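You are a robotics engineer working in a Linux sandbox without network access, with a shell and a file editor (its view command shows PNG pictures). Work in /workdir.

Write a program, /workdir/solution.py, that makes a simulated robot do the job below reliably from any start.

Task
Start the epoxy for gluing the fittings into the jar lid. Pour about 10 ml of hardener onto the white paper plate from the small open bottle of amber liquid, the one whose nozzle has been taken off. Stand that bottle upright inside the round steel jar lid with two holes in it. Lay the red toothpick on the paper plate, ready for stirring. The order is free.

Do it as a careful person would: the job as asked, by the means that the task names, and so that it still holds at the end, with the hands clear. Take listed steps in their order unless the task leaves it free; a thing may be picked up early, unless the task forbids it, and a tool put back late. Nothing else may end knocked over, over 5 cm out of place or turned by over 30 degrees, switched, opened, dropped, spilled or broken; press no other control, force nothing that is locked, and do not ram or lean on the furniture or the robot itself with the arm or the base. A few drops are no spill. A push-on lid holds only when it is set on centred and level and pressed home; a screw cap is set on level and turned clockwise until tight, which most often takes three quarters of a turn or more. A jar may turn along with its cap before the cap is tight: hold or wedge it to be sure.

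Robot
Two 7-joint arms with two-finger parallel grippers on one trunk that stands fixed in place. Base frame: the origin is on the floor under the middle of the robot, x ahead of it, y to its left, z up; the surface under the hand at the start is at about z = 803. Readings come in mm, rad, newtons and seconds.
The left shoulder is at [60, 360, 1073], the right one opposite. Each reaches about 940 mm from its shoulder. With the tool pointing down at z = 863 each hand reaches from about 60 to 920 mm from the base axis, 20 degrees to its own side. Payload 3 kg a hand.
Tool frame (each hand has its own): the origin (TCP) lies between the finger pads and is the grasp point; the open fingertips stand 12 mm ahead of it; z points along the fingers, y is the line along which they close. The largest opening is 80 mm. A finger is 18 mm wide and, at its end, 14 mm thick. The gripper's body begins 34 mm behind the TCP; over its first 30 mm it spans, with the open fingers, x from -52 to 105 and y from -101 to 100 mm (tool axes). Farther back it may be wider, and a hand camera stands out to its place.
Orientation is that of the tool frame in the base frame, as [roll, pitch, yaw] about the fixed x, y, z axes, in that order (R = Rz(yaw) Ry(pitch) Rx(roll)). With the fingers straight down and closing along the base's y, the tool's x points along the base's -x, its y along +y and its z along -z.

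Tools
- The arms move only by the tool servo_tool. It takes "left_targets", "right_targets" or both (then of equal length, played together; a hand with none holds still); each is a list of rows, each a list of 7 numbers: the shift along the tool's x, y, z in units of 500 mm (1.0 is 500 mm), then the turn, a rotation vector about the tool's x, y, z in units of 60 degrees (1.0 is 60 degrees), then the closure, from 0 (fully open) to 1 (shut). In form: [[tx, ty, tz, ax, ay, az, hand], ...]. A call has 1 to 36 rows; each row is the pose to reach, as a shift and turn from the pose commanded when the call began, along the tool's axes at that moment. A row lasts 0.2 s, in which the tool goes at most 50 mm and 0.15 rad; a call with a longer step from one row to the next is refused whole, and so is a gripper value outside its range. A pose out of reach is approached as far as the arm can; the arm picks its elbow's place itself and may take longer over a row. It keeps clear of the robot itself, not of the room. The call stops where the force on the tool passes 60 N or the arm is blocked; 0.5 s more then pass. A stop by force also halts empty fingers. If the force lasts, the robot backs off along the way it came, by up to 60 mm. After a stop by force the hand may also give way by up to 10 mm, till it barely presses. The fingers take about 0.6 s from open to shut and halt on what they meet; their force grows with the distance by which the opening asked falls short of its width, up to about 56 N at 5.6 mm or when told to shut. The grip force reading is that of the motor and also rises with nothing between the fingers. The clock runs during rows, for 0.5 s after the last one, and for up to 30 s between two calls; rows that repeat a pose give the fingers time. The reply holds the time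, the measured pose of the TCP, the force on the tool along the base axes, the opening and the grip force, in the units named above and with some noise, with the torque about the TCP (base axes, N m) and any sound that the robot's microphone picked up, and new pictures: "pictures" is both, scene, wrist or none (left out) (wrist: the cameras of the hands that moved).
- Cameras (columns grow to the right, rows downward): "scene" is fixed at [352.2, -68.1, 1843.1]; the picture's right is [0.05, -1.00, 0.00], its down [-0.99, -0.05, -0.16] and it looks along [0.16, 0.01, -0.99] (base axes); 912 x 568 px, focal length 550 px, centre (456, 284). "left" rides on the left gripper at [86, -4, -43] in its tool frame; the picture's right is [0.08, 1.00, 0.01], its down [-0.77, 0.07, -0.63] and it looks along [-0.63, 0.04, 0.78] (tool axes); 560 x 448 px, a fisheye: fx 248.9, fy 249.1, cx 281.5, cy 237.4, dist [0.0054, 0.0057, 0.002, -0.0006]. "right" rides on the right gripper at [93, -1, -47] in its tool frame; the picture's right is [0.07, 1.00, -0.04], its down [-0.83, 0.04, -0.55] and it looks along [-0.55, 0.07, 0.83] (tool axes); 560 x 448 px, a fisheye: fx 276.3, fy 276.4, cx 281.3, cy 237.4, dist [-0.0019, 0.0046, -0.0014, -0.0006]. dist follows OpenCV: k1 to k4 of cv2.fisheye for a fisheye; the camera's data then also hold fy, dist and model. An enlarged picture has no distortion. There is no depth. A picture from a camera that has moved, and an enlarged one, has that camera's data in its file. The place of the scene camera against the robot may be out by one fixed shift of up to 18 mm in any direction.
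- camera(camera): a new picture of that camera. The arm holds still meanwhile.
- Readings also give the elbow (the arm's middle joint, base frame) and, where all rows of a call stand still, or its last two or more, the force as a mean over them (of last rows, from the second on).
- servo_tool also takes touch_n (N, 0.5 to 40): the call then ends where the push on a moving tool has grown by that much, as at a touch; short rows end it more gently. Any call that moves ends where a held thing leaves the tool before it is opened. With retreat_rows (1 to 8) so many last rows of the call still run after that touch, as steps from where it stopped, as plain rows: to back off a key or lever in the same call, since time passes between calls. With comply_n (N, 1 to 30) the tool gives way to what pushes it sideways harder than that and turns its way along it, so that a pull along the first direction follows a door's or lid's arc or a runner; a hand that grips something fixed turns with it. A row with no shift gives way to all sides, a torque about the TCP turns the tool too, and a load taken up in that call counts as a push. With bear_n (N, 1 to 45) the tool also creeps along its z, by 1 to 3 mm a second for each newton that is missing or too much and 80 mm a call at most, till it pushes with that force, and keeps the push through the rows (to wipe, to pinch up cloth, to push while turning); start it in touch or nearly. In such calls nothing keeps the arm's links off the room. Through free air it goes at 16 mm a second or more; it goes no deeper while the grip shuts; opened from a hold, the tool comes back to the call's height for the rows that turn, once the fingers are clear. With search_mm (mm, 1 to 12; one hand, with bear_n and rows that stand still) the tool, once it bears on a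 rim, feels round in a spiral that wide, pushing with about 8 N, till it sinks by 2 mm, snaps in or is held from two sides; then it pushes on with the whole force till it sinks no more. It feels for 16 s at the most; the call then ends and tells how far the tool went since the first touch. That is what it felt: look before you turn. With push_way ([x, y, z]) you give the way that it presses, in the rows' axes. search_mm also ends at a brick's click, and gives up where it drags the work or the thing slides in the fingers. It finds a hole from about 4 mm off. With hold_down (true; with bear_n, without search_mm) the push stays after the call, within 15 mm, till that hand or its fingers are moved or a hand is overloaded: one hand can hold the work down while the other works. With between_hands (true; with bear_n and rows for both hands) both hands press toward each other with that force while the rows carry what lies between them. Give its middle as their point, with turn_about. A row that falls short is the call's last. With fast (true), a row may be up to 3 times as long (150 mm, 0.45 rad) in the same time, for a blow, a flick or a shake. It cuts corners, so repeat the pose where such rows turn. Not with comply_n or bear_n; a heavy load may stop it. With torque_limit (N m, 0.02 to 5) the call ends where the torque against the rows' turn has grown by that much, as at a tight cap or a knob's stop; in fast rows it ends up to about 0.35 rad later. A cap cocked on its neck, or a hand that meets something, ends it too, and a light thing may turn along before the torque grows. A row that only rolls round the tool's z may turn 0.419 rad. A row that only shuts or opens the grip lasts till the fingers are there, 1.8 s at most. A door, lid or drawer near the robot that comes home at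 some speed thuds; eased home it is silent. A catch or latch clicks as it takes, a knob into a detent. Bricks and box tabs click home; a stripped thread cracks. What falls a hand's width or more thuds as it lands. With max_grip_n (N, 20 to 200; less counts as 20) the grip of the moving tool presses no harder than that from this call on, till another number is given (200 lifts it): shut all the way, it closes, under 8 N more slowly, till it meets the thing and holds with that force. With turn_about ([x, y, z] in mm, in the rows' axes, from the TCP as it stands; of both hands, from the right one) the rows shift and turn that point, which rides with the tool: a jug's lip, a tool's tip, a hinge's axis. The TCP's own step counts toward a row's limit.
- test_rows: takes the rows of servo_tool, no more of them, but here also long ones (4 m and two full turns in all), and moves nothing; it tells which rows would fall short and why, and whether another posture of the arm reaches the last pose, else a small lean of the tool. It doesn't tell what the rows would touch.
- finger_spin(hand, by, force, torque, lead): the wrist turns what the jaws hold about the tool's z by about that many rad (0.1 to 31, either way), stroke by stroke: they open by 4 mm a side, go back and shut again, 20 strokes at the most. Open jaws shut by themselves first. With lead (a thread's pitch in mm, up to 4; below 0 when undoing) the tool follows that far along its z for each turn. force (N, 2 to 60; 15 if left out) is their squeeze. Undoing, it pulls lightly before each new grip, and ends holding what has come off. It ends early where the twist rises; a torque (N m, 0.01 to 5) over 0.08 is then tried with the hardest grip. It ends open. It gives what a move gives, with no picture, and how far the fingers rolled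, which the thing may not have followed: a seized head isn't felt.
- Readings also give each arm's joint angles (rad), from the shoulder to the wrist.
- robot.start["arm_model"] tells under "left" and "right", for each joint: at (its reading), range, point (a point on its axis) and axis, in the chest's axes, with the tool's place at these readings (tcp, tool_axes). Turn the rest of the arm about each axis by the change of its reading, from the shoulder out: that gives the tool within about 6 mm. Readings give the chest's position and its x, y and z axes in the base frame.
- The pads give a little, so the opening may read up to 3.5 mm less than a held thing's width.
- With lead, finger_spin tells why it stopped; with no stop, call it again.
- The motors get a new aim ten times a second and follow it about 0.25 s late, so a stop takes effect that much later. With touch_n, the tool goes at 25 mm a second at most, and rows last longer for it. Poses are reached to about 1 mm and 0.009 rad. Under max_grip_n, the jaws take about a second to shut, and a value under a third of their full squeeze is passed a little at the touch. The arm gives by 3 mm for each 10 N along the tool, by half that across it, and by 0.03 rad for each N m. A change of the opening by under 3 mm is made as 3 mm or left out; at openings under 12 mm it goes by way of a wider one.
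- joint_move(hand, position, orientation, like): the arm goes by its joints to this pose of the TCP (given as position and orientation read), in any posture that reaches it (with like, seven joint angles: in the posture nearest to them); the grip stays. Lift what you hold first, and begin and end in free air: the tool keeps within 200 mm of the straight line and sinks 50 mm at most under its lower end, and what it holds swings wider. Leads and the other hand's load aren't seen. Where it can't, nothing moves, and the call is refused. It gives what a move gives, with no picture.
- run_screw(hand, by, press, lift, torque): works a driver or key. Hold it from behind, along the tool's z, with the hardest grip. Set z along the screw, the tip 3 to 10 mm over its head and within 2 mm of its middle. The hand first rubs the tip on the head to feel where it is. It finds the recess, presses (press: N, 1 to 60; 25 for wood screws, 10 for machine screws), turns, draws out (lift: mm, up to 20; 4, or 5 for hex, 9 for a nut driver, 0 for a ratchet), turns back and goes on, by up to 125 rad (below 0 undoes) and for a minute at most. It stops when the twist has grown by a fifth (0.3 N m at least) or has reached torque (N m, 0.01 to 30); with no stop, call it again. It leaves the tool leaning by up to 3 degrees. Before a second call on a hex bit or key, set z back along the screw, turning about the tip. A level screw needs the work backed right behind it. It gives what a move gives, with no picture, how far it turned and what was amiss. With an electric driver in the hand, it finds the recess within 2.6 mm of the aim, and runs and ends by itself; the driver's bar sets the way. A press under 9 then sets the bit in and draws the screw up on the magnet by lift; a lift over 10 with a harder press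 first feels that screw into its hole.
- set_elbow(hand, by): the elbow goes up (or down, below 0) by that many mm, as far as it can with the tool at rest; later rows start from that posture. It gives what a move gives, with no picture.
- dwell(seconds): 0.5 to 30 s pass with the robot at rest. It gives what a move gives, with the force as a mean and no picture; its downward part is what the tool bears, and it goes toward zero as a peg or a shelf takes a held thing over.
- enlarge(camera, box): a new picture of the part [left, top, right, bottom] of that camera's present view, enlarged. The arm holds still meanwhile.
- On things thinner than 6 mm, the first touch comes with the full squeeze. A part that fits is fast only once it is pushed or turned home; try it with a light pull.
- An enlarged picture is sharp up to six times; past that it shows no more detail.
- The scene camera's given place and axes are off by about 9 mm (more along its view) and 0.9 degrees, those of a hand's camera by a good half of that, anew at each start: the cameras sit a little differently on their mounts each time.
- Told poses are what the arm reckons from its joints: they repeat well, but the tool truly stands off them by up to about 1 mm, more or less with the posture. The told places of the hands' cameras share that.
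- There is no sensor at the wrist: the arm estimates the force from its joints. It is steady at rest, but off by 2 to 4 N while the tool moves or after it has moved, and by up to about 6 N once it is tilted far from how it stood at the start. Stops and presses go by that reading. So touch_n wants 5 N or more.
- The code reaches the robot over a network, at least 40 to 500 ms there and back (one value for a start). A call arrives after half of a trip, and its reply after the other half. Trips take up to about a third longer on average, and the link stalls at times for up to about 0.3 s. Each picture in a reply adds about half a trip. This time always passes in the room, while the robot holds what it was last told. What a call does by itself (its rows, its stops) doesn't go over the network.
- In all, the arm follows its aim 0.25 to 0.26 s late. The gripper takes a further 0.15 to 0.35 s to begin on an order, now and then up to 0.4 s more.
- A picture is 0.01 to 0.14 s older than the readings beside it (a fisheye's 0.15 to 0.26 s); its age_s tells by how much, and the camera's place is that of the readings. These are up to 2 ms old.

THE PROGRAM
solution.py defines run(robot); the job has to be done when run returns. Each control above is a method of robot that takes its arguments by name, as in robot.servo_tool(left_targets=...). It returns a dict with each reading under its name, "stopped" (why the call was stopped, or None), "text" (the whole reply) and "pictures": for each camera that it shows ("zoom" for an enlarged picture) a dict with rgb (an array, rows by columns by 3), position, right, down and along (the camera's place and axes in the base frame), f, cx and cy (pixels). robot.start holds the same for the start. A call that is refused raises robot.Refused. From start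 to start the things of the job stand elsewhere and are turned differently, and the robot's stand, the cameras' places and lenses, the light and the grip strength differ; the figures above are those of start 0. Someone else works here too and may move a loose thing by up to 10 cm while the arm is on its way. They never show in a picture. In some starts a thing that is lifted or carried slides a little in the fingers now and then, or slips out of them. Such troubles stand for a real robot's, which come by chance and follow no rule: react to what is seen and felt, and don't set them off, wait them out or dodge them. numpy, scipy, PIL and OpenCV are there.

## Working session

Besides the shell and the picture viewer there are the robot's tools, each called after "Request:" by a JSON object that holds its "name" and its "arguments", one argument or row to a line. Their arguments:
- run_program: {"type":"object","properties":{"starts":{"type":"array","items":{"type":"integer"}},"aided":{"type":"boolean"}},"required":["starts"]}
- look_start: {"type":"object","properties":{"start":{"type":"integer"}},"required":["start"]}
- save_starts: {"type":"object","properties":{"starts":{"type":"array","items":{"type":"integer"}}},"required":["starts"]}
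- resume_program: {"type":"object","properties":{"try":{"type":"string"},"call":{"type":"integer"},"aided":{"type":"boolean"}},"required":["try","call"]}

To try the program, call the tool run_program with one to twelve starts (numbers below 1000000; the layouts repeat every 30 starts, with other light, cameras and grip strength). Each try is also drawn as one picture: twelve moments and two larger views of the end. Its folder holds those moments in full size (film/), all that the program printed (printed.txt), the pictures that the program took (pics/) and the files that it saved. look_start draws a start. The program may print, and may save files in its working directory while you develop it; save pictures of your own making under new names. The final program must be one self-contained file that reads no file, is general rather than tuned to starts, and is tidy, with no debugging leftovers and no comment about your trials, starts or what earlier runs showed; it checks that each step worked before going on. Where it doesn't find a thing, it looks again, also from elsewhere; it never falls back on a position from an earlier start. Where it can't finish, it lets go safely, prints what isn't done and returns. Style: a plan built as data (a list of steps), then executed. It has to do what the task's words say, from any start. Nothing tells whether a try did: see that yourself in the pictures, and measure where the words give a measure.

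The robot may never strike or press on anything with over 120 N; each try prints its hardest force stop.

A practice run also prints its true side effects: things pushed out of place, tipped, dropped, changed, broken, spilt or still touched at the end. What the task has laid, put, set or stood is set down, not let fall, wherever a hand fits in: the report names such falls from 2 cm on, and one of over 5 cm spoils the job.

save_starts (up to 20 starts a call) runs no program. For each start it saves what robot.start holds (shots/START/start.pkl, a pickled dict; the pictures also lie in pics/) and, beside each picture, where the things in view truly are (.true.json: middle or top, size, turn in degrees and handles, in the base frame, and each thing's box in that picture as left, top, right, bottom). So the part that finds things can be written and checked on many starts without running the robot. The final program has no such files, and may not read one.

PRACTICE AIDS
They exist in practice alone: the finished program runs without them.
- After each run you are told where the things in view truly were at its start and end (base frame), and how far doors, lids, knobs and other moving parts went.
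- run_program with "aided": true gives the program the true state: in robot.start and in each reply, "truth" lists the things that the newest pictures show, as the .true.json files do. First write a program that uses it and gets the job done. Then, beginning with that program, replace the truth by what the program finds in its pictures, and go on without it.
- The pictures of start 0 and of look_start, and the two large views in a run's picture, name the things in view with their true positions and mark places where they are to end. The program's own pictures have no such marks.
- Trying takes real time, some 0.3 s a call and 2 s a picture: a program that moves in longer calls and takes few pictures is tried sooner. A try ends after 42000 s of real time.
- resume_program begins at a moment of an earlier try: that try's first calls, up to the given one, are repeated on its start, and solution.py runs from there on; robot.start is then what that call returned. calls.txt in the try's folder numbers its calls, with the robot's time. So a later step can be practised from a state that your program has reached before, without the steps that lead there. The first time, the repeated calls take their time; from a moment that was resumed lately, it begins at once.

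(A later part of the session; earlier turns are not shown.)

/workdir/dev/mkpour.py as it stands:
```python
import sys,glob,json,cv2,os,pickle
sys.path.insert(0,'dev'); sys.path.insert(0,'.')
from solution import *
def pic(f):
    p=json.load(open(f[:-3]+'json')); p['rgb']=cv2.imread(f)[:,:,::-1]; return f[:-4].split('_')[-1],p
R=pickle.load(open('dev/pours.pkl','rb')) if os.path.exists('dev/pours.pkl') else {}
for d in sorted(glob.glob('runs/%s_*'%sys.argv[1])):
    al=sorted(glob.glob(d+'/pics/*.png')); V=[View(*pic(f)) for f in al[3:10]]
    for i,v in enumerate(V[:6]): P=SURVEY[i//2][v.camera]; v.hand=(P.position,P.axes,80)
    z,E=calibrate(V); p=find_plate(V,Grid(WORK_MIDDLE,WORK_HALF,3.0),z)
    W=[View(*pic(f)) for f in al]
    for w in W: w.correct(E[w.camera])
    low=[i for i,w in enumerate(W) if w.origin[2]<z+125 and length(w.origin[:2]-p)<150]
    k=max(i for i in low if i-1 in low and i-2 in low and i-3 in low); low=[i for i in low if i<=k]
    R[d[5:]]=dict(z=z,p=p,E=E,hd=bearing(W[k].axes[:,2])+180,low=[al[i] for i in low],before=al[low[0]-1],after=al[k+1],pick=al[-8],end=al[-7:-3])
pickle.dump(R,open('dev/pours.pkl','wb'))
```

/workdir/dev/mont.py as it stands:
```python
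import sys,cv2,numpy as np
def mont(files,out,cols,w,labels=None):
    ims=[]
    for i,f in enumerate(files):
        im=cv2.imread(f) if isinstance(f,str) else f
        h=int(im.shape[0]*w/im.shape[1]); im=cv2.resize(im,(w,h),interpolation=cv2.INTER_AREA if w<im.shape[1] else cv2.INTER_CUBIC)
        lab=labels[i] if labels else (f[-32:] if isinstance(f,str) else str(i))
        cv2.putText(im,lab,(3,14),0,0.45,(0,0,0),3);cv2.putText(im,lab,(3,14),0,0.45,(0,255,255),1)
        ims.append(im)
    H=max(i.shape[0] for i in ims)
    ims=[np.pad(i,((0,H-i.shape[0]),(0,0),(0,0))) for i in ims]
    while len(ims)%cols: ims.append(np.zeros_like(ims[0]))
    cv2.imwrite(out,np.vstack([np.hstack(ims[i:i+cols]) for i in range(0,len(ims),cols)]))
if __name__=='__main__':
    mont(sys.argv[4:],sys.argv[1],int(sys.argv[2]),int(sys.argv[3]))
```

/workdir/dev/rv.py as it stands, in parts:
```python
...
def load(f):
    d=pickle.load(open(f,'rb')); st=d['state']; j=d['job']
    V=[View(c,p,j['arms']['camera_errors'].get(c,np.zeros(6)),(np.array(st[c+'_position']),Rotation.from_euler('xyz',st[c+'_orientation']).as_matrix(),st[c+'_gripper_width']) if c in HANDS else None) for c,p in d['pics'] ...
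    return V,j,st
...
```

```bash
cd /workdir; cp dev/final_20of20.py dev/old20.py; sed -i 's/from solution import/from old20 import/' dev/ends[234].py dev/replay.py dev/mkpour.py dev/t_fov.py; python3 dev/ends3.py '028'; python3 dev/ends3.py '020'; for s in 100 102 103; do grep '^tilt' runs/028_start$s/log.txt | awk '{printf "%s:%s@%s ", $2,$4,$9}' | cut -c1-700; echo; done; python3 - <<'E'
import sys,glob,cv2,os
sys.path.insert(0,'dev')
from mont import mont
ims=[];lab=[]
fs=sorted(glob.glob('runs/028_start100/pics/*.png'))
for f in fs[-6:-2]: ims.append(cv2.imread(f)); lab.append('aided '+os.path.basename(f))
for n in ('065_right','066_right','069_right','087_left'): ims.append(cv2.imread('runs/026_start130/pics/%s.png'%n)); lab.append('unaided '+n)
mont(ims,'/tmp/m1.png',4,420,lab)
E
```

```text
start100 film dia 59.2 wrist survey dia | said 0.0
start102 film dia 60.5 wrist survey dia | said 0.0
start103 film dia 58.3 wrist survey dia | said 0.0
start100 film dia 68.7 wrist survey dia | said 11.3
start102 film dia 70.6 wrist survey dia | said 11.8
start103 film dia 69.2 wrist survey dia | said 10.3
77.0:0.00@45.2 78.0:0.00@46.1 78.9:0.00@47.0 79.8:0.00@48.0 80.7:0.00@48.8 81.6:0.00@49.7 82.5:0.00@50.6 83.4:0.00@51.5 84.3:0.00@52.5 85.2:0.00@53.4 86.2:0.00@54.3 87.1:0.00@55.3 88.0:0.00@56.2 89.0:0.00@57.3 90.0:0.70@58.2 90.4:1.21@59.1 90.6:1.99@60.0 90.6:2.52@61.0 90.6:3.16@61.9 90.6:4.10@62.8 90.6:4.97@63.7 90.4:5.77@64.7 90.2:6.61@65.6 90.1:7.27@66.5 90.0:7.77@67.4 

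77.0:0.00@48.7 78.0:0.00@50.3 79.6:0.00@51.8 81.1:0.00@53.4 82.7:0.00@54.9 84.2:0.00@56.4 85.8:0.00@57.8 87.2:0.00@59.4 88.7:0.29@61.0 90.3:1.15@62.5 90.9:2.26@64.0 91.2:3.27@65.5 91.2:4.42@67.0 91.2:6.86@68.5 

77.0:0.00@46.7 78.0:0.00@47.8 79.1:0.00@48.9 80.2:0.00@50.1 81.3:0.00@51.2 82.5:0.00@52.4 83.6:0.00@53.5 84.8:0.00@54.7 85.9:0.00@55.8 87.1:0.00@57.0 88.2:0.00@58.2 89.4:0.00@59.3 90.6:0.00@60.5 91.7:0.41@61.6 92.3:1.12@62.8 92.7:2.20@63.9 92.7:3.25@65.1 92.6:4.28@66.2 92.4:5.23@67.3 92.2:6.42@68.5 92.0:7.18@69.6 
```

View /tmp/m1.png

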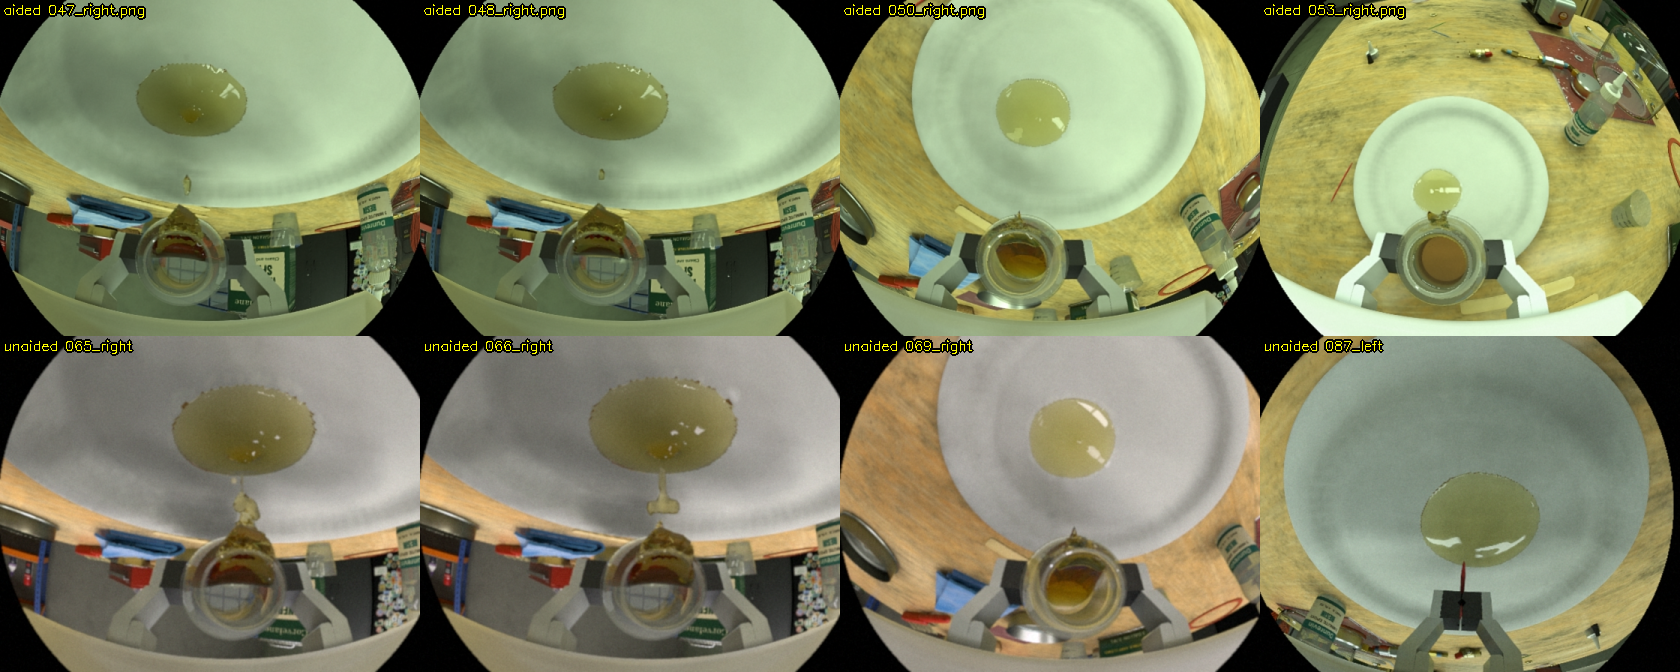

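```bash
cd /workdir && python3 - <<'E'
import pickle,numpy as np
R=pickle.load(open('dev/replay2.pkl','rb'))
X=[];y=[]
for d,r in R.items():
    t=np.array(r['t']);m=np.array(r['ml'])*3.7/4; f,now=np.polyfit(t[-4:]-t[-1],m[-4:],1); per=np.diff(t[-4:]).mean()
    w=max(r['rest']-per-.85,0); dur=t[-1]-t[np.argmax(m>0.3)]
    X.append([1,f,per,w,f*per,f*w,dur]); y.append([r['fin']-now,r['said']*3.7/3.3-now])
    print(d[-3:],'now %.1f f %.2f per %.2f wait %.1f dur %.0f | +said %.1f +fin %.1f'%(now,f,per,w,dur,y[-1][1],y[-1][0]))
X=np.array(X);y=np.array(y); N='1 f per w f*per f*w dur'.split()
for cols in ([0,2,3],[0,4,5],[4,5],[1,4,5],[0,2,3,6]):
    for k in (0,1):
        c,*_=np.linalg.lstsq(X[:,cols],y[:,k],rcond=None); e=y[:,k]-X[:,cols]@c
        print(k,{N[i]:round(float(v),2) for i,v in zip(cols,c)},'sd %.2f'%np.sqrt((e**2).sum()/(len(e)-len(cols))))
E
```

```text
130 now 8.1 f 0.78 per 1.17 wait 0.7 dur 10 | +said 3.6 +fin 4.0
131 now 8.1 f 0.62 per 1.00 wait 0.3 dur 10 | +said 2.2 +fin 1.8
132 now 8.0 f 0.96 per 0.83 wait 0.2 dur 9 | +said 2.0 +fin 1.7
133 now 7.4 f 0.82 per 1.30 wait 0.9 dur 9 | +said 4.4 +fin 4.7
134 now 5.8 f 1.06 per 0.97 wait 0.6 dur 6 | +said 2.6 +fin 2.8
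135 now 7.5 f 1.07 per 0.87 wait 0.4 dur 7 | +said 2.6 +fin 2.3
136 now 7.6 f 1.11 per 0.87 wait 0.1 dur 7 | +said 2.3 +fin 2.0
137 now 8.1 f 0.83 per 0.90 wait 0.3 dur 8 | +said 2.0 +fin 2.2
138 now 8.2 f 0.84 per 0.83 wait 0.2 dur 9 | +said 2.2 +fin 1.7
139 now 8.4 f 0.81 per 0.83 wait 0.0 dur 10 | +said 2.2 +fin 2.0
140 now 8.0 f 0.91 per 0.83 wait 0.7 dur 9 | +said 2.6 +fin 2.4
141 now 7.0 f 0.90 per 0.90 wait 0.5 dur 7 | +said 2.2 +fin 2.2
142 now 8.2 f 0.85 per 0.83 wait 0.4 dur 11 | +said 2.0 +fin 1.6
143 now 8.6 f 1.05 per 0.93 wait 0.0 dur 9 | +said 2.3 +fin 2.3
144 now 8.9 f 0.78 per 1.00 wait 0.0 dur 13 | +said 1.4 +fin 0.6
145 now 8.1 f 0.77 per 1.00 wait 0.7 dur 11 | +said 2.5 +fin 1.8
146 now 8.4 f 0.76 per 0.90 wait 0.2 dur 10 | +said 1.8 +fin 1.3
147 now 8.3 f 0.73 per 1.00 wait 0.2 dur 10 | +said 2.9 +fin 2.0
148 now 5.9 f 0.92 per 1.50 wait 1.6 dur 8 | +said 5.3 +fin 4.9
149 now 6.6 f 1.06 per 1.30 wait 0.4 dur 6 | +said 3.4 +fin 3.8
0 {'1': -1.39, 'per': 3.35, 'w': 1.1} sd 0.59
1 {'1': -0.63, 'per': 2.84, 'w': 1.05} sd 0.37
0 {'1': -0.41, 'f*per': 2.55, 'f*w': 1.55} sd 0.58
1 {'1': 0.59, 'f*per': 1.63, 'f*w': 1.62} sd 0.46
0 {'f*per': 2.04, 'f*w': 1.69} sd 0.58
1 {'f*per': 2.37, 'f*w': 1.42} sd 0.47
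0 {'f': -1.37, 'f*per': 3.6, 'f*w': 1.23} sd 0.55
1 {'f': -0.51, 'f*per': 2.95, 'f*w': 1.24} sd 0.48
0 {'1': 0.16, 'per': 3.5, 'w': 0.85, 'dur': -0.18} sd 0.51
1 {'1': -0.15, 'per': 2.89, 'w': 0.97, 'dur': -0.05} sd 0.37
```

```bash
cd /workdir && cp dev/final_20of20.py solution.py && wc -l solution.py && ls src dev/src_20 && diff -r dev/src_20 src; cat dev/final.sh; cat dev/mk.sh
```

```text
1109 solution.py
dev/src_20:
a_head.py
b_view.py
c_find.py
d_arms.py
e_job.py

src:
a_head.py
b_view.py
c_find.py
d_arms.py
e_job.py
diff -r dev/src_20/a_head.py src/a_head.py
29,31c29,31
< DOSE_ML, ENOUGH_ML = 10.0, 8.0
< FLOW_ML_PER_SECOND, AFTERFLOW_SECONDS = 0.8, 1.0
< GROWING_DEPTH, PUDDLE_DEPTH = 4.0, 3.55
---
> DOSE_ML, ENOUGH_ML, AFTERFLOW_ML = 10.0, 8.0, 0.7
> FLOW_ML_PER_SECOND = 0.7
> FRESH_DEPTH, SPREAD_DEPTH = 3.7, 3.05  # of the puddle
36c36
< CARRY_HEIGHT, TRAVEL_HEIGHT, LIP_HEIGHT = 60.0, 210.0, 40.0
---
> CARRY_HEIGHT, TRAVEL_HEIGHT, LIP_HEIGHT = 60.0, 210.0, 55.0
diff -r dev/src_20/c_find.py src/c_find.py
255,258c255,258
< def wet_places(view, plate, bench):
<     """The places on the plate that the largest patch of amber liquid covers, one for each square mm."""
<     grid = Grid(plate, 100, 1.0)
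<     rgb, seen = view.from_above(grid, bench + PLATE_FLOOR + PUDDLE_DEPTH / 2)
---
> def find_puddle(view, plate, bench):
>     """Middle and radius of the round patch of amber liquid on the plate, without the stream that runs into it."""
>     grid = Grid(plate, 100, 0.7)
>     rgb, seen = view.from_above(grid, bench + PLATE_FLOOR + 0.5)
260,276c260,269
<     if not seen.any():
<         return np.empty((0, 2))
<     grey = blur(greyness(rgb), 0.7)
<     paper = np.percentile(grey[seen], 70)
<     wet = seen & (grey < 0.8 * paper)
<     if wet.any():
<         wet = seen & (grey < (paper + np.median(grey[wet])) / 2)
<     wet = ndimage.binary_fill_holes(ndimage.binary_closing(wet, iterations=2))
<     labels, _ = ndimage.label(ndimage.binary_opening(wet, iterations=2))
<     return grid.places[labels == 1 + np.bincount(labels.ravel(), minlength=2)[1:].argmax()]
< 
< 
< def growing_ml(view, plate, bench, heading):
<     """What the round puddle holds, judged by its width alone because the stream hides a part of it."""
<     rows = (wet_places(view, plate, bench) - plate) @ direction(heading)
<     width = ndimage.uniform_filter1d(np.histogram(rows, 200, (-100, 100))[0].astype(float), 11).max()
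<     return np.pi / 4 * width ** 2 * GROWING_DEPTH / 1000
---
>     grey = blur(greyness(rgb), 1)
>     paper = np.percentile(grey[seen], 70) if seen.any() else 0
>     wet = ndimage.binary_fill_holes(ndimage.binary_closing(seen & (grey < 0.89 * paper), iterations=4))
>     middle, radius = grid.peak(grid.step * ndimage.distance_transform_edt(wet))
>     if radius < 4:
>         return plate, 0.0
>     edge = grid.places[wet & ~ndimage.binary_erosion(wet) & (length(grid.places - middle) < 1.5 * radius)]
>     fit = least_squares(lambda disc: length(edge - disc[:2]) - disc[2], [*middle, radius], loss="cauchy", f_scale=0.7,
>                         bounds=([-np.inf, -np.inf, 0], [np.inf, np.inf, 1.5 * radius]))
>     return fit.x[:2], fit.x[2]
diff -r dev/src_20/e_job.py src/e_job.py
90c90
<         self.poured_ml = self.sag = 0.0
---
>         self.poured_ml = self.spread_area = self.sag = 0.0
248c248
<             if self.measure_puddle(hand, pouring.sweep(0, DRY_TILT)) and self.poured_ml < ENOUGH_ML:
---
>             if self.measure_puddle(hand, pouring.sweep(0, DRY_TILT), spread=True) and self.poured_ml < ENOUGH_ML:
266c266,273
<     def measure_puddle(self, hand, poses):
---
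>     def puddle_ml(self, view, spread=False):
>         """What the puddle holds. Liquid from an earlier pouring has spread and lies thinner than the fresh."""
>         area = np.pi * find_puddle(view, self.places["plate"], self.bench)[1] ** 2
>         if spread:
>             self.spread_area = area
>         return (self.spread_area * SPREAD_DEPTH + (area - self.spread_area) * FRESH_DEPTH) / 1000
> 
>     def measure_puddle(self, hand, poses, spread=False):
273c280
<         self.poured_ml = len(wet_places(views[0], plate, self.bench)) * PUDDLE_DEPTH / 1000
---
>         self.poured_ml = self.puddle_ml(views[0], spread)
287,288c294
<             seen_ml = growing_ml(view, self.places["plate"], self.bench, pouring.heading)
<             record.append((self.arms.readings["clock"], seen_ml))
---
>             record.append((self.arms.readings["clock"], self.puddle_ml(view)))
291,292c297,299
<             seconds = (DOSE_ML - ml) / max(flow, FLOW_ML_PER_SECOND / 2) - AFTERFLOW_SECONDS - period
<             if seconds < period:
---
>             flowing = ml > record[0][1] + 0.25
>             seconds = (DOSE_ML - AFTERFLOW_ML - ml) / max(flow, FLOW_ML_PER_SECOND / 2) - 1.5 * period
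>             if flowing and seconds < period:
295c302
<             rate = 1.0 if ml < record[0][1] + 0.2 else np.clip(0.8 * (FLOW_ML_PER_SECOND - flow), -1.0, 0.5)
---
>             rate = np.clip(0.85 * (FLOW_ML_PER_SECOND - flow), -1.0, 0.5) if flowing else 1.0
348,349c355,356
<         wet = wet_places(view, plate, self.bench)[::7]
<         log('wet', len(wet) * 7)  #DEV
---
>         puddle, radius = find_puddle(view, plate, self.bench)
>         log('wet', np.pi * radius ** 2)  #DEV
351c358
<         clearance = length(grid.places[..., None, :] - wet).min(-1, initial=FINGER_ROOM)
---
>         clearance = np.minimum(length(grid.places - puddle) - radius, FINGER_ROOM)
#!/bin/bash
cd /workdir; python3 - <<'P'
import glob,re
s=''.join(open(f).read().rstrip('\n')+'\n\n\n' for f in sorted(glob.glob('src/*.py')))
s='\n'.join(l for l in s.split('\n') if not('#DEV' in l or 'DBG' in l))
s=re.sub(r'\n{4,}','\n\n\n',s).rstrip('\n')+'\n'
open('solution.py','w').write(s); compile(s,'s','exec')
print(len(s.split('\n')),'lines; long:',[(i+1,len(l)) for i,l in enumerate(s.split('\n')) if len(l)>120])
names=set(re.findall(r'\b[A-Z][A-Z_]{2,}\b|(?<=def )\w+',s))
print('used once:',[n for n in names if len(re.findall(r'\b'+n+r'\b',s))<2])
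P
grep -n "\blog(" solution.py | grep -v np.log
#!/bin/bash
cd /workdir; bash dev/build.sh; cat dev/sol.py dev/tracing.py "$@" > solution.py; python3 -m pyflakes solution.py 2>/dev/null | head; python3 -c "import ast;ast.parse(open('solution.py').read())"
```

```bash
cd /workdir && cat src/a_head.py && cat src/e_job.py
```

```text
"""Pour 10 ml of hardener on the paper plate, stand the bottle in the jar lid, lay the red toothpick on the plate.

Lengths are in mm and angles in degrees unless a name says otherwise. Places are in the robot's base frame.
"""
from collections import deque
from dataclasses import dataclass, replace
from itertools import combinations, product
from typing import Callable, NamedTuple

import cv2
import numpy as np
from scipy import ndimage
from scipy.optimize import least_squares
from scipy.spatial.transform import Rotation

HANDS = ("left", "right")
SIDE = {"left": 1, "right": -1}
UP = np.array([0.0, 0.0, 1.0])
ROUGH_BENCH_Z = 800.0
WORK_MIDDLE, WORK_HALF = np.array([600.0, -70.0]), np.array([340.0, 630.0])

PLATE_RADIUS, PLATE_HEIGHT, PLATE_FLOOR = 125.5, 18.5, 1.0
LID_RADIUS, LID_HEIGHT = 76.5, 29.0
HOLE_GAP, HOLE_OFFSET = 44.0, 9.0
BOTTLE_RADIUS, BOTTLE_HEIGHT, MOUTH_RADIUS = 22.5, 116.0, 11.3
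LABEL_PALENESS = {5: 0.0, 9: -0.5, 12: -0.3, 15: 0.4, 41: 0.6, 45: -0.8, 52: -1.0, 57: 0.0}  # by height
TOOTHPICK_LENGTH = 66.0

DOSE_ML, ENOUGH_ML, AFTERFLOW_ML = 10.0, 8.0, 0.7
FLOW_ML_PER_SECOND = 0.7
FRESH_DEPTH, SPREAD_DEPTH = 3.7, 3.05  # of the puddle
DRY_TILT, FIRST_TILT, LAST_TILT = 60.0, 76.0, 112.0

OPEN, FINGERTIP, FINGER_ROOM, HAND_ROOM = 80.0, 12.0, 32.0, 140.0
GRIP_HEIGHT, GRIP_PITCH, GRIP_NEWTONS, MOST_SAG = 73.0, 30.0, 30.0, 14.0
CARRY_HEIGHT, TRAVEL_HEIGHT, LIP_HEIGHT = 60.0, 210.0, 55.0
OVER_PLATE, OVER_CLUTTER, OVER_BOTTLE = 32.0, 55.0, 82.0
SIDE_REACH, DOWN_REACH, RAISED_REACH, CRAMPED_REACH = 850.0, 790.0, 730.0, 380.0


class Failed(Exception):
    """A step could not be done."""


def direction(angle):
    """Level unit vector, or an array of them, at an angle from the base's x."""
    angle = np.radians(angle)
    return np.stack([np.cos(angle), np.sin(angle)], -1)


def bearing(vector):
    return float(np.degrees(np.arctan2(vector[1], vector[0])))


def length(vectors):
    return np.linalg.norm(vectors, axis=-1)


def at_height(xy, z):
    xy = np.asarray(xy, float)
    return np.concatenate([xy, np.broadcast_to(z, xy.shape[:-1])[..., None]], -1)


def blur(image, sigma):
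    return cv2.GaussianBlur(image.astype(np.float32), (0, 0), sigma)


def fits_bottle(opening):
    return abs(opening - 2 * BOTTLE_RADIUS + 2) < 6


# ---------------------------------------------------------------- postures

SURVEY = [
    {"left": Pose(np.array([560.0, 260, 1090]), -100, 52), "right": Pose(np.array([540.0, -360, 1090]), 100, 52)},
    {"left": Pose(np.array([640.0, 130, 1060]), -165, 55), "right": Pose(np.array([660.0, -200, 1060]), 165, 55)},
    {"left": Pose(np.array([520.0, 440, 1050]), -80, 25), "right": Pose(np.array([520.0, -500, 1050]), 80, 25)},
]
SURVEY_SHIFTS = [(0, 0, 0), (-50, 110, -30), (-50, -90, -30)]
ASIDE = {hand: Pose(np.array([480.0, 560 * side, 1100]), -90 * side, 55) for hand, side in SIDE.items()}


def from_shoulder(hand, place):
    return np.asarray(place)[..., :2] - (60, 360 * SIDE[hand])


def stretch(hand, place):
    return length(from_shoulder(hand, place))


def inward(hand, place, turn):
    """The heading that is turned from the line from the shoulder to a place toward the other arm's side."""
    return bearing(from_shoulder(hand, place)) - SIDE[hand] * turn


def drawn_in(hand, pose, reach=RAISED_REACH):
    """The pose, brought toward the shoulder if it is out of this reach."""
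    arm = from_shoulder(hand, pose.position)
    return pose.moved(at_height(arm * min(reach / length(arm) - 1, 0), 0.0))


def side_heading(hand, place):
    """The heading that keeps the wrist well inside its limits when the hand holds the bottle upright at a place."""
    return inward(hand, place, np.interp(stretch(hand, place), (350, 500, 875), (125, 100, 27)))


def bottle_pose(hand, place, floor):
    """The grip on the upright bottle."""
    return Pose(at_height(place, floor + GRIP_HEIGHT), side_heading(hand, place), GRIP_PITCH)


def pinch_pose(hand, toothpick, floor):
    """Fingers straight down, their tips on the floor at either side of the toothpick."""
    turn = (SIDE[hand] * (bearing(from_shoulder(hand, toothpick)) - toothpick[2]) - 85) % 180 + 85
    return Pose(at_height(toothpick[:2], floor + FINGERTIP), inward(hand, toothpick, turn), 90)


class Pouring(NamedTuple):
    """Over which spot a hand holds the bottle's lip, and with which heading it pours."""
    hand: str
    spot: np.ndarray
    bench: float
    heading: float

    def pose(self, tilt, bob=0):
        """The grip on the bottle that leans forward by `tilt`, clear of the plate; an odd `bob` lifts it a little."""
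        upright = bottle_pose(self.hand, self.spot, 0)
        lip = at_height(MOUTH_RADIUS * direction(upright.heading), BOTTLE_HEIGHT - GRIP_HEIGHT) @ upright.axes
        height = np.interp(direction(tilt)[0], (0, 1), (LIP_HEIGHT, CARRY_HEIGHT + BOTTLE_HEIGHT))
        pose = Pose(at_height(self.spot, self.bench + height),
                    np.interp(tilt, (0, DRY_TILT), (upright.heading, self.heading)), upright.pitch + tilt)
        return pose.moved(-pose.axes @ lip).shifted(up=2.0 * (bob % 2))

    def sweep(self, first, last):
        return [self.pose(tilt) for tilt in np.linspace(first, last, int(abs(last - first) / 7) + 2)[1:]]


def trend(record):
    """The present value, its rate of change and the time between readings, from (time, value) pairs."""
    times, values = np.transpose(record)
    if len(record) < 2:
        return values[0], 0.0, 1.0
    rate, now = np.polyfit(times - times[-1], values, 1)
    return now, rate, np.diff(times).mean()


# ---------------------------------------------------------------- the job

POUR, STAND, LAY = "pour the hardener on the plate", "stand the bottle in the lid", "lay the toothpick on the plate"
FINDERS = {"plate": find_plate, "lid": find_lid, "bottle": find_bottle, "toothpick": find_toothpick}


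class Job:
    """What is known of the bench, and the steps that work on it."""

    def __init__(self, robot):
        self.arms = Arms(robot)
        self.grid = Grid(WORK_MIDDLE, WORK_HALF, 3.0)
        self.bench = self.room = None
        self.places = dict.fromkeys(FINDERS)
        self.poured_ml = self.spread_area = self.sag = 0.0
        self.shifts = deque(SURVEY_SHIFTS)

    # -------- looking

    def find_again(self, name, views):
        """Look for a thing as far round its last place as someone may have moved it."""
        place = self.places[name]
        return None if place is None else FINDERS[name](views, Grid(place, 115, 2.0), self.bench)

    def look_round(self):
        views = []
        for poses in SURVEY:
            routes = {hand: [poses[hand].moved(self.shifts[0])] * 3 for hand in HANDS}
            views += self.arms.views(self.arms.move_all(routes, pictures="wrist"))
        return views + self.arms.views(self.arms.robot.camera(camera="scene"))

    def survey(self):
        """Look over the bench, calibrate the cameras on it and find the things, from other places if one is missing."""
        missing = list(FINDERS)
        for _ in SURVEY_SHIFTS:
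            views = self.look_round()
            if self.bench is None:
                self.bench, self.arms.camera_errors = calibrate(views) or (None, {})
            if self.bench is not None:
                self.room = free_room(views, self.grid, self.bench)
                for name in missing:
                    place = self.find_again(name, views)
                    self.places[name] = FINDERS[name](views, self.grid, self.bench) if place is None else place
            missing = [name for name in missing if self.places[name] is None]
            if not missing:
                return
            self.shifts.rotate()
        print("Not found:", ", ".join(missing))

    def follow(self, hand, name, route_to):
        """Look at a thing from close by until it is seen where the hand went to look. Gives its place and the view."""
        for _ in range(4):
            expected = self.places[name]
            route = route_to(expected)
            farther_off = drawn_in(hand, route[-1].moved(-90 * route[-1].axes[:, 2]).shifted(back=30))
            for poses in (route, [farther_off]):
                views = self.arms.look_from(hand, *poses)
                found = self.find_again(name, views)
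                if found is None or length(found[:2] - expected[:2]) > 6: log('moved', name, None if found is None else found[:2] - expected[:2])  #DEV
                if found is not None:
                    break
            else:
                break
            self.places[name] = found
            if length(found[:2] - expected[:2]) < 10:
                return found, views[0]
        self.places[name] = None
        self.shifts.rotate()
        raise Failed(f"the {name} is not where it was")

    def distance(self, name, place):
        """How far a thing is from a place; endless if either isn't known."""
        return np.inf if place is None or self.places[name] is None else length(place[..., :2] - self.places[name][:2])

    def undone(self):
        parts = {POUR: self.poured_ml >= ENOUGH_ML,
                 STAND: self.distance("bottle", self.places["lid"]) < LID_RADIUS - BOTTLE_RADIUS,
                 LAY: self.distance("toothpick", self.places["plate"]) < PLATE_RADIUS - 8}
        return [part for part, done in parts.items() if not done]

    # -------- ways

    def raised(self, hand, pose):
        return drawn_in(hand, pose.at_level(max(self.bench + TRAVEL_HEIGHT, pose.position[2])))

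    def over(self, hand, goal):
        """A way to a pose that passes over everything on the bench."""
        return [self.raised(hand, self.arms.pose(hand)), self.raised(hand, goal), goal]

    def carry(self, hand, goal):
        """A straight way to a pose for the upright bottle, on which the wrist stays at ease."""
        middle = self.arms.pose(hand).toward(goal, 0.5)
        middle = middle.at_level(max(middle.position[2], goal.position[2]))
        return [replace(middle, heading=side_heading(hand, middle.position), pitch=goal.pitch), goal]

    def skimming(self, pose):
        """The pose with the pinched toothpick as low as the things near it allow, so that it can't fall far."""
        to_plate, to_bottle = self.distance("plate", pose.position), self.distance("bottle", pose.position)
        height = max(np.interp(to_plate - PLATE_RADIUS, (10, 50), (OVER_PLATE, OVER_CLUTTER)),
                     np.interp(to_bottle - HAND_ROOM, (0, 60), (OVER_BOTTLE, 0)))
        return pose.at_level(self.bench + FINGERTIP + height)

    def skim(self, hand, place):
        """A low, straight way to a place for the pinched toothpick, on which the wrist keeps its turn."""
        start = self.arms.pose(hand)
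        swing = bearing(from_shoulder(hand, place)) - bearing(from_shoulder(hand, start.position))
        goal = drawn_in(hand, Pose(at_height(place, start.position[2]), start.heading + swing, 90), DOWN_REACH)
        return [self.skimming(pose) for pose in stepped(start, [goal], 22, 7)]

    def make_way(self, hand):
        other = HANDS[1 - HANDS.index(hand)]
        self.arms.move(other, ASIDE[other])

    # -------- the bottle

    def take_bottle(self, hand):
        def route_to(place):
            return self.over(hand, bottle_pose(hand, place, self.bench).shifted(up=15, back=105))

        self.make_way(hand)
        self.arms.openings[hand] = OPEN
        place, _ = self.follow(hand, "bottle", route_to)
        grasp = bottle_pose(hand, place, self.bench)
        view, = self.arms.look_from(hand, grasp.shifted(up=8, back=60), grasp, step=15)
        log('mouth', mouth_redness(view, place, self.bench))  #DEV
        if mouth_redness(view, place, self.bench) < 0.1:
            self.arms.move(hand, grasp.shifted(up=15, back=80))
            raise Failed("no amber liquid shows between the fingers")
        if not fits_bottle(self.arms.grip(hand, 0)):
            raise Failed("the bottle is not in the fingers")
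        self.arms.holding[hand] = "bottle"
        self.check_hold(self.arms.look_from(hand, grasp.shifted(up=CARRY_HEIGHT), step=12)[0])

    def check_hold(self, view):
        self.sag = bottle_sag(view)
        log('sag', self.sag)  #DEV
        if self.sag > MOST_SAG or not fits_bottle(self.arms.width(view.camera)):
            raise Failed("the bottle has slid too far in the fingers")

    def carry_to(self, hand, name, short):
        """Carry the upright bottle to a little short of a thing, from where the hand's camera sees all of it."""
        def route_to(place):
            return self.carry(hand, bottle_pose(hand, place, self.bench + CARRY_HEIGHT).shifted(back=short))

        place, view = self.follow(hand, name, route_to)
        self.check_hold(view)
        return place

    def stand_bottle(self, hand, place):
        pose = bottle_pose(hand, place, self.bench)
        sag = self.sag if fits_bottle(self.arms.width(hand)) else BOTTLE_HEIGHT - GRIP_HEIGHT
        if length((self.arms.pose(hand).position - pose.position)[:2]) > 10:
            above = pose.shifted(up=CARRY_HEIGHT + sag)
            upright = replace(self.arms.pose(hand).at_level(above.position[2]), pitch=GRIP_PITCH)
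            self.arms.move(hand, upright, *self.carry(hand, above), step=20)
        level = self.arms.touch_down(hand, pose.position[2])
        log('touch', level - pose.position[2])  #DEV
        if level - pose.position[2] > 0.8 * LID_HEIGHT + sag:
            raise Failed("something is in the way under the bottle")
        self.arms.release(hand)
        self.places["bottle"] = place
        away = self.arms.pose(hand).shifted(up=25, back=70)
        self.arms.move(hand, *stepped(self.arms.pose(hand), [away], 6, 1), self.raised(hand, away))

    def stand_in_lid(self, hand):
        self.stand_bottle(hand, self.carry_to(hand, "lid", 110))

    # -------- pouring

    def pour(self, hand):
        for _ in range(4):
            pouring = self.plan_pouring(hand, self.carry_to(hand, "plate", 140))
            if self.measure_puddle(hand, pouring.sweep(0, DRY_TILT), spread=True) and self.poured_ml < ENOUGH_ML:
                self.trickle(hand, pouring)
                self.measure_puddle(hand, [pouring.pose(DRY_TILT)])
            self.arms.move(hand, *pouring.sweep(DRY_TILT, 20))
            if self.poured_ml >= ENOUGH_ML:
                return
        raise Failed("too little is on the plate")

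    def plan_pouring(self, hand, plate):
        """Pour toward the near side of the plate, with a heading at which the arm can lean the bottle all the way."""
        arm = from_shoulder(hand, plate)
        for offset, turn in product((np.clip(length(arm) - 760, 25, 45), 55, 70), (100, 90, 120)):
            spot = plate - offset * arm / length(arm)
            pouring = Pouring(hand, spot, self.bench, inward(hand, spot, turn))
            if self.arms.reaches(hand, *pouring.sweep(0, 100)):
                return pouring
        raise Failed(f"the {hand} hand can't pour on the plate")

    def puddle_ml(self, view, spread=False):
        """What the puddle holds. Liquid from an earlier pouring has spread and lies thinner than the fresh."""
        area = np.pi * find_puddle(view, self.places["plate"], self.bench)[1] ** 2
        if spread:
            self.spread_area = area
        return (self.spread_area * SPREAD_DEPTH + (area - self.spread_area) * FRESH_DEPTH) / 1000

    def measure_puddle(self, hand, poses, spread=False):
        """Measure the puddle from the last of the poses; false if the plate has left its place."""
        views = self.arms.look_from(hand, *poses)
        plate, _, share = fit_ring(views, whiteness, self.places["plate"], PLATE_RADIUS, self.bench + PLATE_HEIGHT, 12)
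        log('ring', plate, _, share)  #DEV
        if share < 0.25 or length(plate - self.places["plate"]) > 12:
            return False
        self.poured_ml = self.puddle_ml(views[0], spread)
        return True

    def trickle(self, hand, pouring):
        """Lean and lightly bob the bottle for a thin, steady stream; right it just before the puddle holds the dose."""
        tilt, change, record, seconds_left = FIRST_TILT, 1.0, [], 0.0
        self.arms.move(hand, *pouring.sweep(DRY_TILT, tilt))
        pose = pouring.pose(tilt)
        while tilt < LAST_TILT and len(record) < 80:
            tilt += change
            last, pose = pose, pouring.pose(tilt, bob=len(record))
            view, = self.arms.nudge(hand, last, pose)
            if not paper_surrounds(view, pouring.spot, self.bench):
                break
            record.append((self.arms.readings["clock"], self.puddle_ml(view)))
            ml, flow, period = trend(record[-4:])
            log("tilt %.1f ml %.2f (%.2f) flow %.2f t %.1f"%(tilt,record[-1][1],ml,flow,record[-1][0]))  #DEV
            flowing = ml > record[0][1] + 0.25
            seconds = (DOSE_ML - AFTERFLOW_ML - ml) / max(flow, FLOW_ML_PER_SECOND / 2) - 1.5 * period
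            if flowing and seconds < period:
                seconds_left = seconds
                break
            rate = np.clip(0.85 * (FLOW_ML_PER_SECOND - flow), -1.0, 0.5) if flowing else 1.0
            change = rate * min(period, 2.0)
        rest = [pouring.pose(tilt, bob=row // 2) for row in range(round(seconds_left / Arms.ROW_SECONDS))]
        self.arms.move(hand, *rest, *pouring.sweep(tilt, DRY_TILT))

    # -------- the toothpick

    def take_toothpick(self, hand):
        def route_to(place):
            return self.over(hand, pinch_pose(hand, place, self.bench).shifted(up=OVER_BOTTLE))

        self.make_way(hand)
        self.arms.openings[hand] = 22
        place, _ = self.follow(hand, "toothpick", route_to)
        if self.distance("bottle", place) < HAND_ROOM - 5:
            raise Failed("the bottle is in the hand's way")
        heading = self.arms.pose(hand).heading
        pinch = replace(pinch_pose(hand, place, self.bench), heading=heading + (place[2] - heading + 90) % 180 - 90)
        entry = pinch.moved(self.off_the_rims(place[:2]))
        way = entry.shifted(up=OVER_CLUTTER), entry.shifted(up=6), pinch.shifted(up=6)
        self.arms.move(hand, *way, step=4, touch_n=9)
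        self.arms.touch_down(hand, pinch.position[2])
        self.arms.grip(hand, 0)
        self.arms.holding[hand] = "toothpick"
        self.check_pinch(self.arms.look_from(hand, self.skimming(entry), step=12)[0])

    def off_the_rims(self, place):
        """The shift from a place to where the fingers come down clear of the rims of the plate and the lid."""
        for name, radius in (("plate", PLATE_RADIUS), ("lid", LID_RADIUS)):
            gap = self.distance(name, place) - radius
            if abs(gap) < FINGER_ROOM:
                clear = FINGER_ROOM if name == "plate" or gap > 0 else -FINGER_ROOM
                return at_height((clear - gap) * direction(bearing(place - self.places[name])), 0.0)
        return np.zeros(3)

    def check_pinch(self, view):
        log('held', pinched_redness(view))  #DEV
        if pinched_redness(view) < 0.2:
            self.arms.holding[view.camera] = None
            raise Failed("the toothpick is not in the fingers")

    def lay_toothpick(self, hand, place, floor):
        way = self.skim(hand, place)
        self.arms.move(hand, *way, way[-1].at_level(floor + FINGERTIP + 20))
        self.arms.touch_down(hand, floor + FINGERTIP)
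        self.arms.release(hand, 14)
        self.places["toothpick"] = np.append(way[-1].position[:2], way[-1].heading)
        self.arms.move(hand, way[-1], way[-1].shifted(up=50), self.raised(hand, way[-1]))

    def lay_on_plate(self, hand):
        """Lay the toothpick on the flat of the plate, where the fingers stay out of the puddle."""
        plate, view = self.follow(hand, "plate", lambda place: self.skim(hand, place))
        self.check_pinch(view)
        puddle, radius = find_puddle(view, plate, self.bench)
        log('wet', np.pi * radius ** 2)  #DEV
        grid = Grid(plate, 54, 3.0)
        clearance = np.minimum(length(grid.places - puddle) - radius, FINGER_ROOM)
        spot, _ = grid.peak(clearance - 0.05 * length(grid.places - plate) - 0.05 * length(grid.places)
                            - 10 * np.maximum(length(grid.places - plate) - 54, 0)
                            - 2 * np.maximum(HAND_ROOM - self.distance("bottle", grid.places), 0)
                            - 2 * np.maximum(stretch(hand, grid.places) - DOWN_REACH, 0))
        self.lay_toothpick(hand, spot, self.bench + PLATE_FLOOR)

    # -------- setting down on the bench

    def set_down(self, hand, cost):
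        """Set what the hand holds on the bare piece of bench at which the cost is least."""
        other = "toothpick" if self.arms.holding[hand] == "bottle" else "bottle"
        room = np.minimum(self.room, self.distance(other, self.grid.places) - HAND_ROOM + 30)
        spot, _ = self.grid.peak(20 * np.minimum(room, 60) - cost)
        self.room = np.minimum(self.room, length(self.grid.places - spot))
        if self.arms.holding[hand] == "bottle":
            self.stand_bottle(hand, spot)
        else:
            self.lay_toothpick(hand, spot, self.bench)

    def pass_on(self, hand):
        """Leave what the hand holds where the other one reaches it."""
        self.set_down(hand, np.maximum(*(stretch(arm, self.grid.places) for arm in HANDS)))

    def set_aside(self, hand):
        """Leave what the hand holds close by and in easy reach."""
        self.set_down(hand, length(self.grid.places - self.arms.pose(hand).position[:2])
                      + 2 * np.abs(stretch(hand, self.grid.places) - 550))

    def let_go(self):
        """Set down what the hands still hold, and raise them."""
        for hand in sorted(HANDS, key=lambda hand: self.arms.holding[hand] is None):
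            here = self.arms.pose(hand)
            if self.arms.holding[hand] == "bottle" and self.distance("bottle", here.position) < 10:
                self.stand_bottle(hand, self.places["bottle"])
            elif self.arms.holding[hand]:
                self.set_aside(hand)
            elif self.bench is not None:
                if here.position[2] < self.bench + OVER_CLUTTER:
                    self.arms.move(hand, self.skimming(here))
                self.arms.release(hand)
                self.arms.move(hand, self.raised(hand, here))


# ---------------------------------------------------------------- the plan

class Step(NamedTuple):
    action: Callable
    arguments: tuple = ()


RECOVERY = [Step(Job.let_go), Step(Job.survey)]


def with_hands(errands):
    """Steps for (action, place, reach) errands with one thing, the first of which takes it.

    The hands are chosen to be in reach, to change seldom, and to be neither cramped nor stretched far.
    """
    def cost(hands):
        stretches = np.array([stretch(hand, place) for hand, (_, place, _) in zip(hands, errands)])
        over = stretches - [reach for _, _, reach in errands]
        changes = sum(hand != last_hand for hand, last_hand in zip(hands[1:], hands))
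        return 100 * over.clip(0).sum() + 500 * changes + 5 * (CRAMPED_REACH - stretches).clip(0).sum() + over.max()

    hands, steps = min(product(HANDS, repeat=len(errands)), key=cost), []
    for (action, _, _), hand, last_hand in zip(errands, hands, hands[:1] + hands):
        if hand != last_hand:
            steps += [Step(Job.pass_on, (last_hand,)), Step(errands[0][0], (hand,))]
        steps.append(Step(action, (hand,)))
    return steps


def make_plan(job, rounds_left):
    """The steps for what is still to do with the things that were found, ending with a look at the result.

    While the toothpick lies so near the lid that the bottle in it would be in the hand's way, the bottle waits aside.
    """
    if any(job.arms.holding.values()):
        return RECOVERY
    undone, plan = job.undone(), []
    plate, lid, bottle, toothpick = (job.places[name] for name in ("plate", "lid", "bottle", "toothpick"))
    crowded = LAY in undone and job.distance("lid", toothpick) < HAND_ROOM and rounds_left > 1
    to_move = job.distance("bottle", toothpick) < HAND_ROOM if crowded else STAND in undone
    if (to_move or POUR in undone) and all(place is not None for place in (plate, lid, bottle)):
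        pour = [(Job.pour, plate, DOWN_REACH + 25)] if POUR in undone else []
        put = (Job.set_aside, plate if pour else bottle, SIDE_REACH) if crowded else (Job.stand_in_lid, lid, SIDE_REACH)
        plan += with_hands([(Job.take_bottle, bottle, SIDE_REACH), *pour, put])
    if LAY in undone and plate is not None and toothpick is not None:
        plan += with_hands([(Job.take_toothpick, toothpick, DOWN_REACH), (Job.lay_on_plate, plate, DOWN_REACH + 25)])
    return plan + [Step(Job.survey)]


def execute(job, plan):
    """Carry out the steps until one fails."""
    for action, arguments in plan:
        try:
            action(job, *arguments)
        except (Failed, job.arms.robot.Refused) as trouble:
            print(f"{action.__name__} failed: {trouble}")
            return False
    return True


def run(robot):
    job = Job(robot)
    for rounds_left in reversed(range(9)):
        if not execute(job, make_plan(job, rounds_left)):
            execute(job, RECOVERY)
        if not job.undone():
            print(f"Done, with about {job.poured_ml:.1f} ml of hardener on the plate.")
            return
    print("Not done:", "; ".join(job.undone()))
```

```bash
cd /workdir && cat dev/x_dump.py dev/x_top.py dev/x_all0.py; cat dev/cf.py | head -80; ls runs | tail -5
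```

```text
# ======== dev calibration: empty the bottle on the bench so that the report tells the volume
def _bob(job,hand,pose,seconds):
    job.arms.move(hand,*[pose.shifted(up=2.0*(i//2%2)) for i in range(int(seconds*5))])
def _run(robot):
    job=Job(robot); job.survey(); A=job.arms
    plan=make_plan(job,5)
    for a,k in plan:
        if a is Job.pour: hand=k[0]; break
        a(job,*k)
    if not ALL:
        if FIRST:
            tr=Job.trickle; n=[]
            def trickle(job,hand,P):
                global DOSE_ML
                DOSE_ML=10.0 if n else FIRST[int(job.places['plate'][0]>600)+int(job.places['plate'][0]>700)]; n.append(1); tr(job,hand,P)
            Job.trickle=trickle
        job.pour(hand); print('said %.2f'%job.poured_ml)
        v,=A.look_from(hand,*job.carry(hand,bottle_pose(hand,job.places['plate'],job.bench+CARRY_HEIGHT).shifted(back=100)))
        print('spread %.2f'%job.puddle_ml(v,True))
    g=job.grid
    spot,_=g.peak(20*np.minimum(job.room,80)-np.abs(stretch(hand,g.places)-560)-2*np.abs(g.places[...,0]-560))
    A.move(hand,*job.carry(hand,bottle_pose(hand,spot,job.bench+CARRY_HEIGHT)))
    for turn in (100,90,120,75):
        P=Pouring(hand,spot,job.bench+40,inward(hand,spot,turn))
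        if A.reaches(hand,*P.sweep(0,118)): break
    A.move(hand,*P.sweep(0,85)); A.move(hand,*P.sweep(85,118),turn=1.5); _bob(job,hand,P.pose(118),25)
    A.look_from(hand,P.pose(118)); A.look_from(hand,*P.sweep(118,50))
ALL=0;FIRST=(7.3,4.0,6.5)
ALL=0;FIRST=None
import pickle,numpy as np
R=pickle.load(open('dev/replay2.pkl','rb'))
def tr(t,m): 
    f,now=np.polyfit(t[-4:]-t[-1],m[-4:],1); return now,f,np.diff(t[-4:]).mean()
def outcome(policy):
    o=[]
    for d,r in R.items():
        t=np.array(r['t']);m=np.array(r['ml']); now,f,per=tr(t,m)
        actual=t[-1]+max(r['rest']-per-0.85,0)
        t=np.append(t,t[-1]+per*np.arange(1,6)); m=np.append(m,now+f*per*np.arange(1,6))
        for n in range(5,len(t)+1):
            a,b,c=tr(t[:n],m[:n]); s=policy(a,max(b,.4),c)
            if s<c: break
        o.append(r['fin']+1.1*f*(t[n-1]+max(s,0)-actual))
    return np.array(o)
for c in (1,0.5,0,-0.5,-1):
  for d in (0,1):
    T=9
    for _ in range(4):
        o=outcome(lambda m,f,p:(T-m-d*(p-1))/f-p-c); T-=o.mean()-10
    print(c,d,'T %.2f sd %.2f range %.1f %.1f'%(T,o.std(),o.min(),o.max()))
027_start148
027_start149
028_start100
028_start102
028_start103
```

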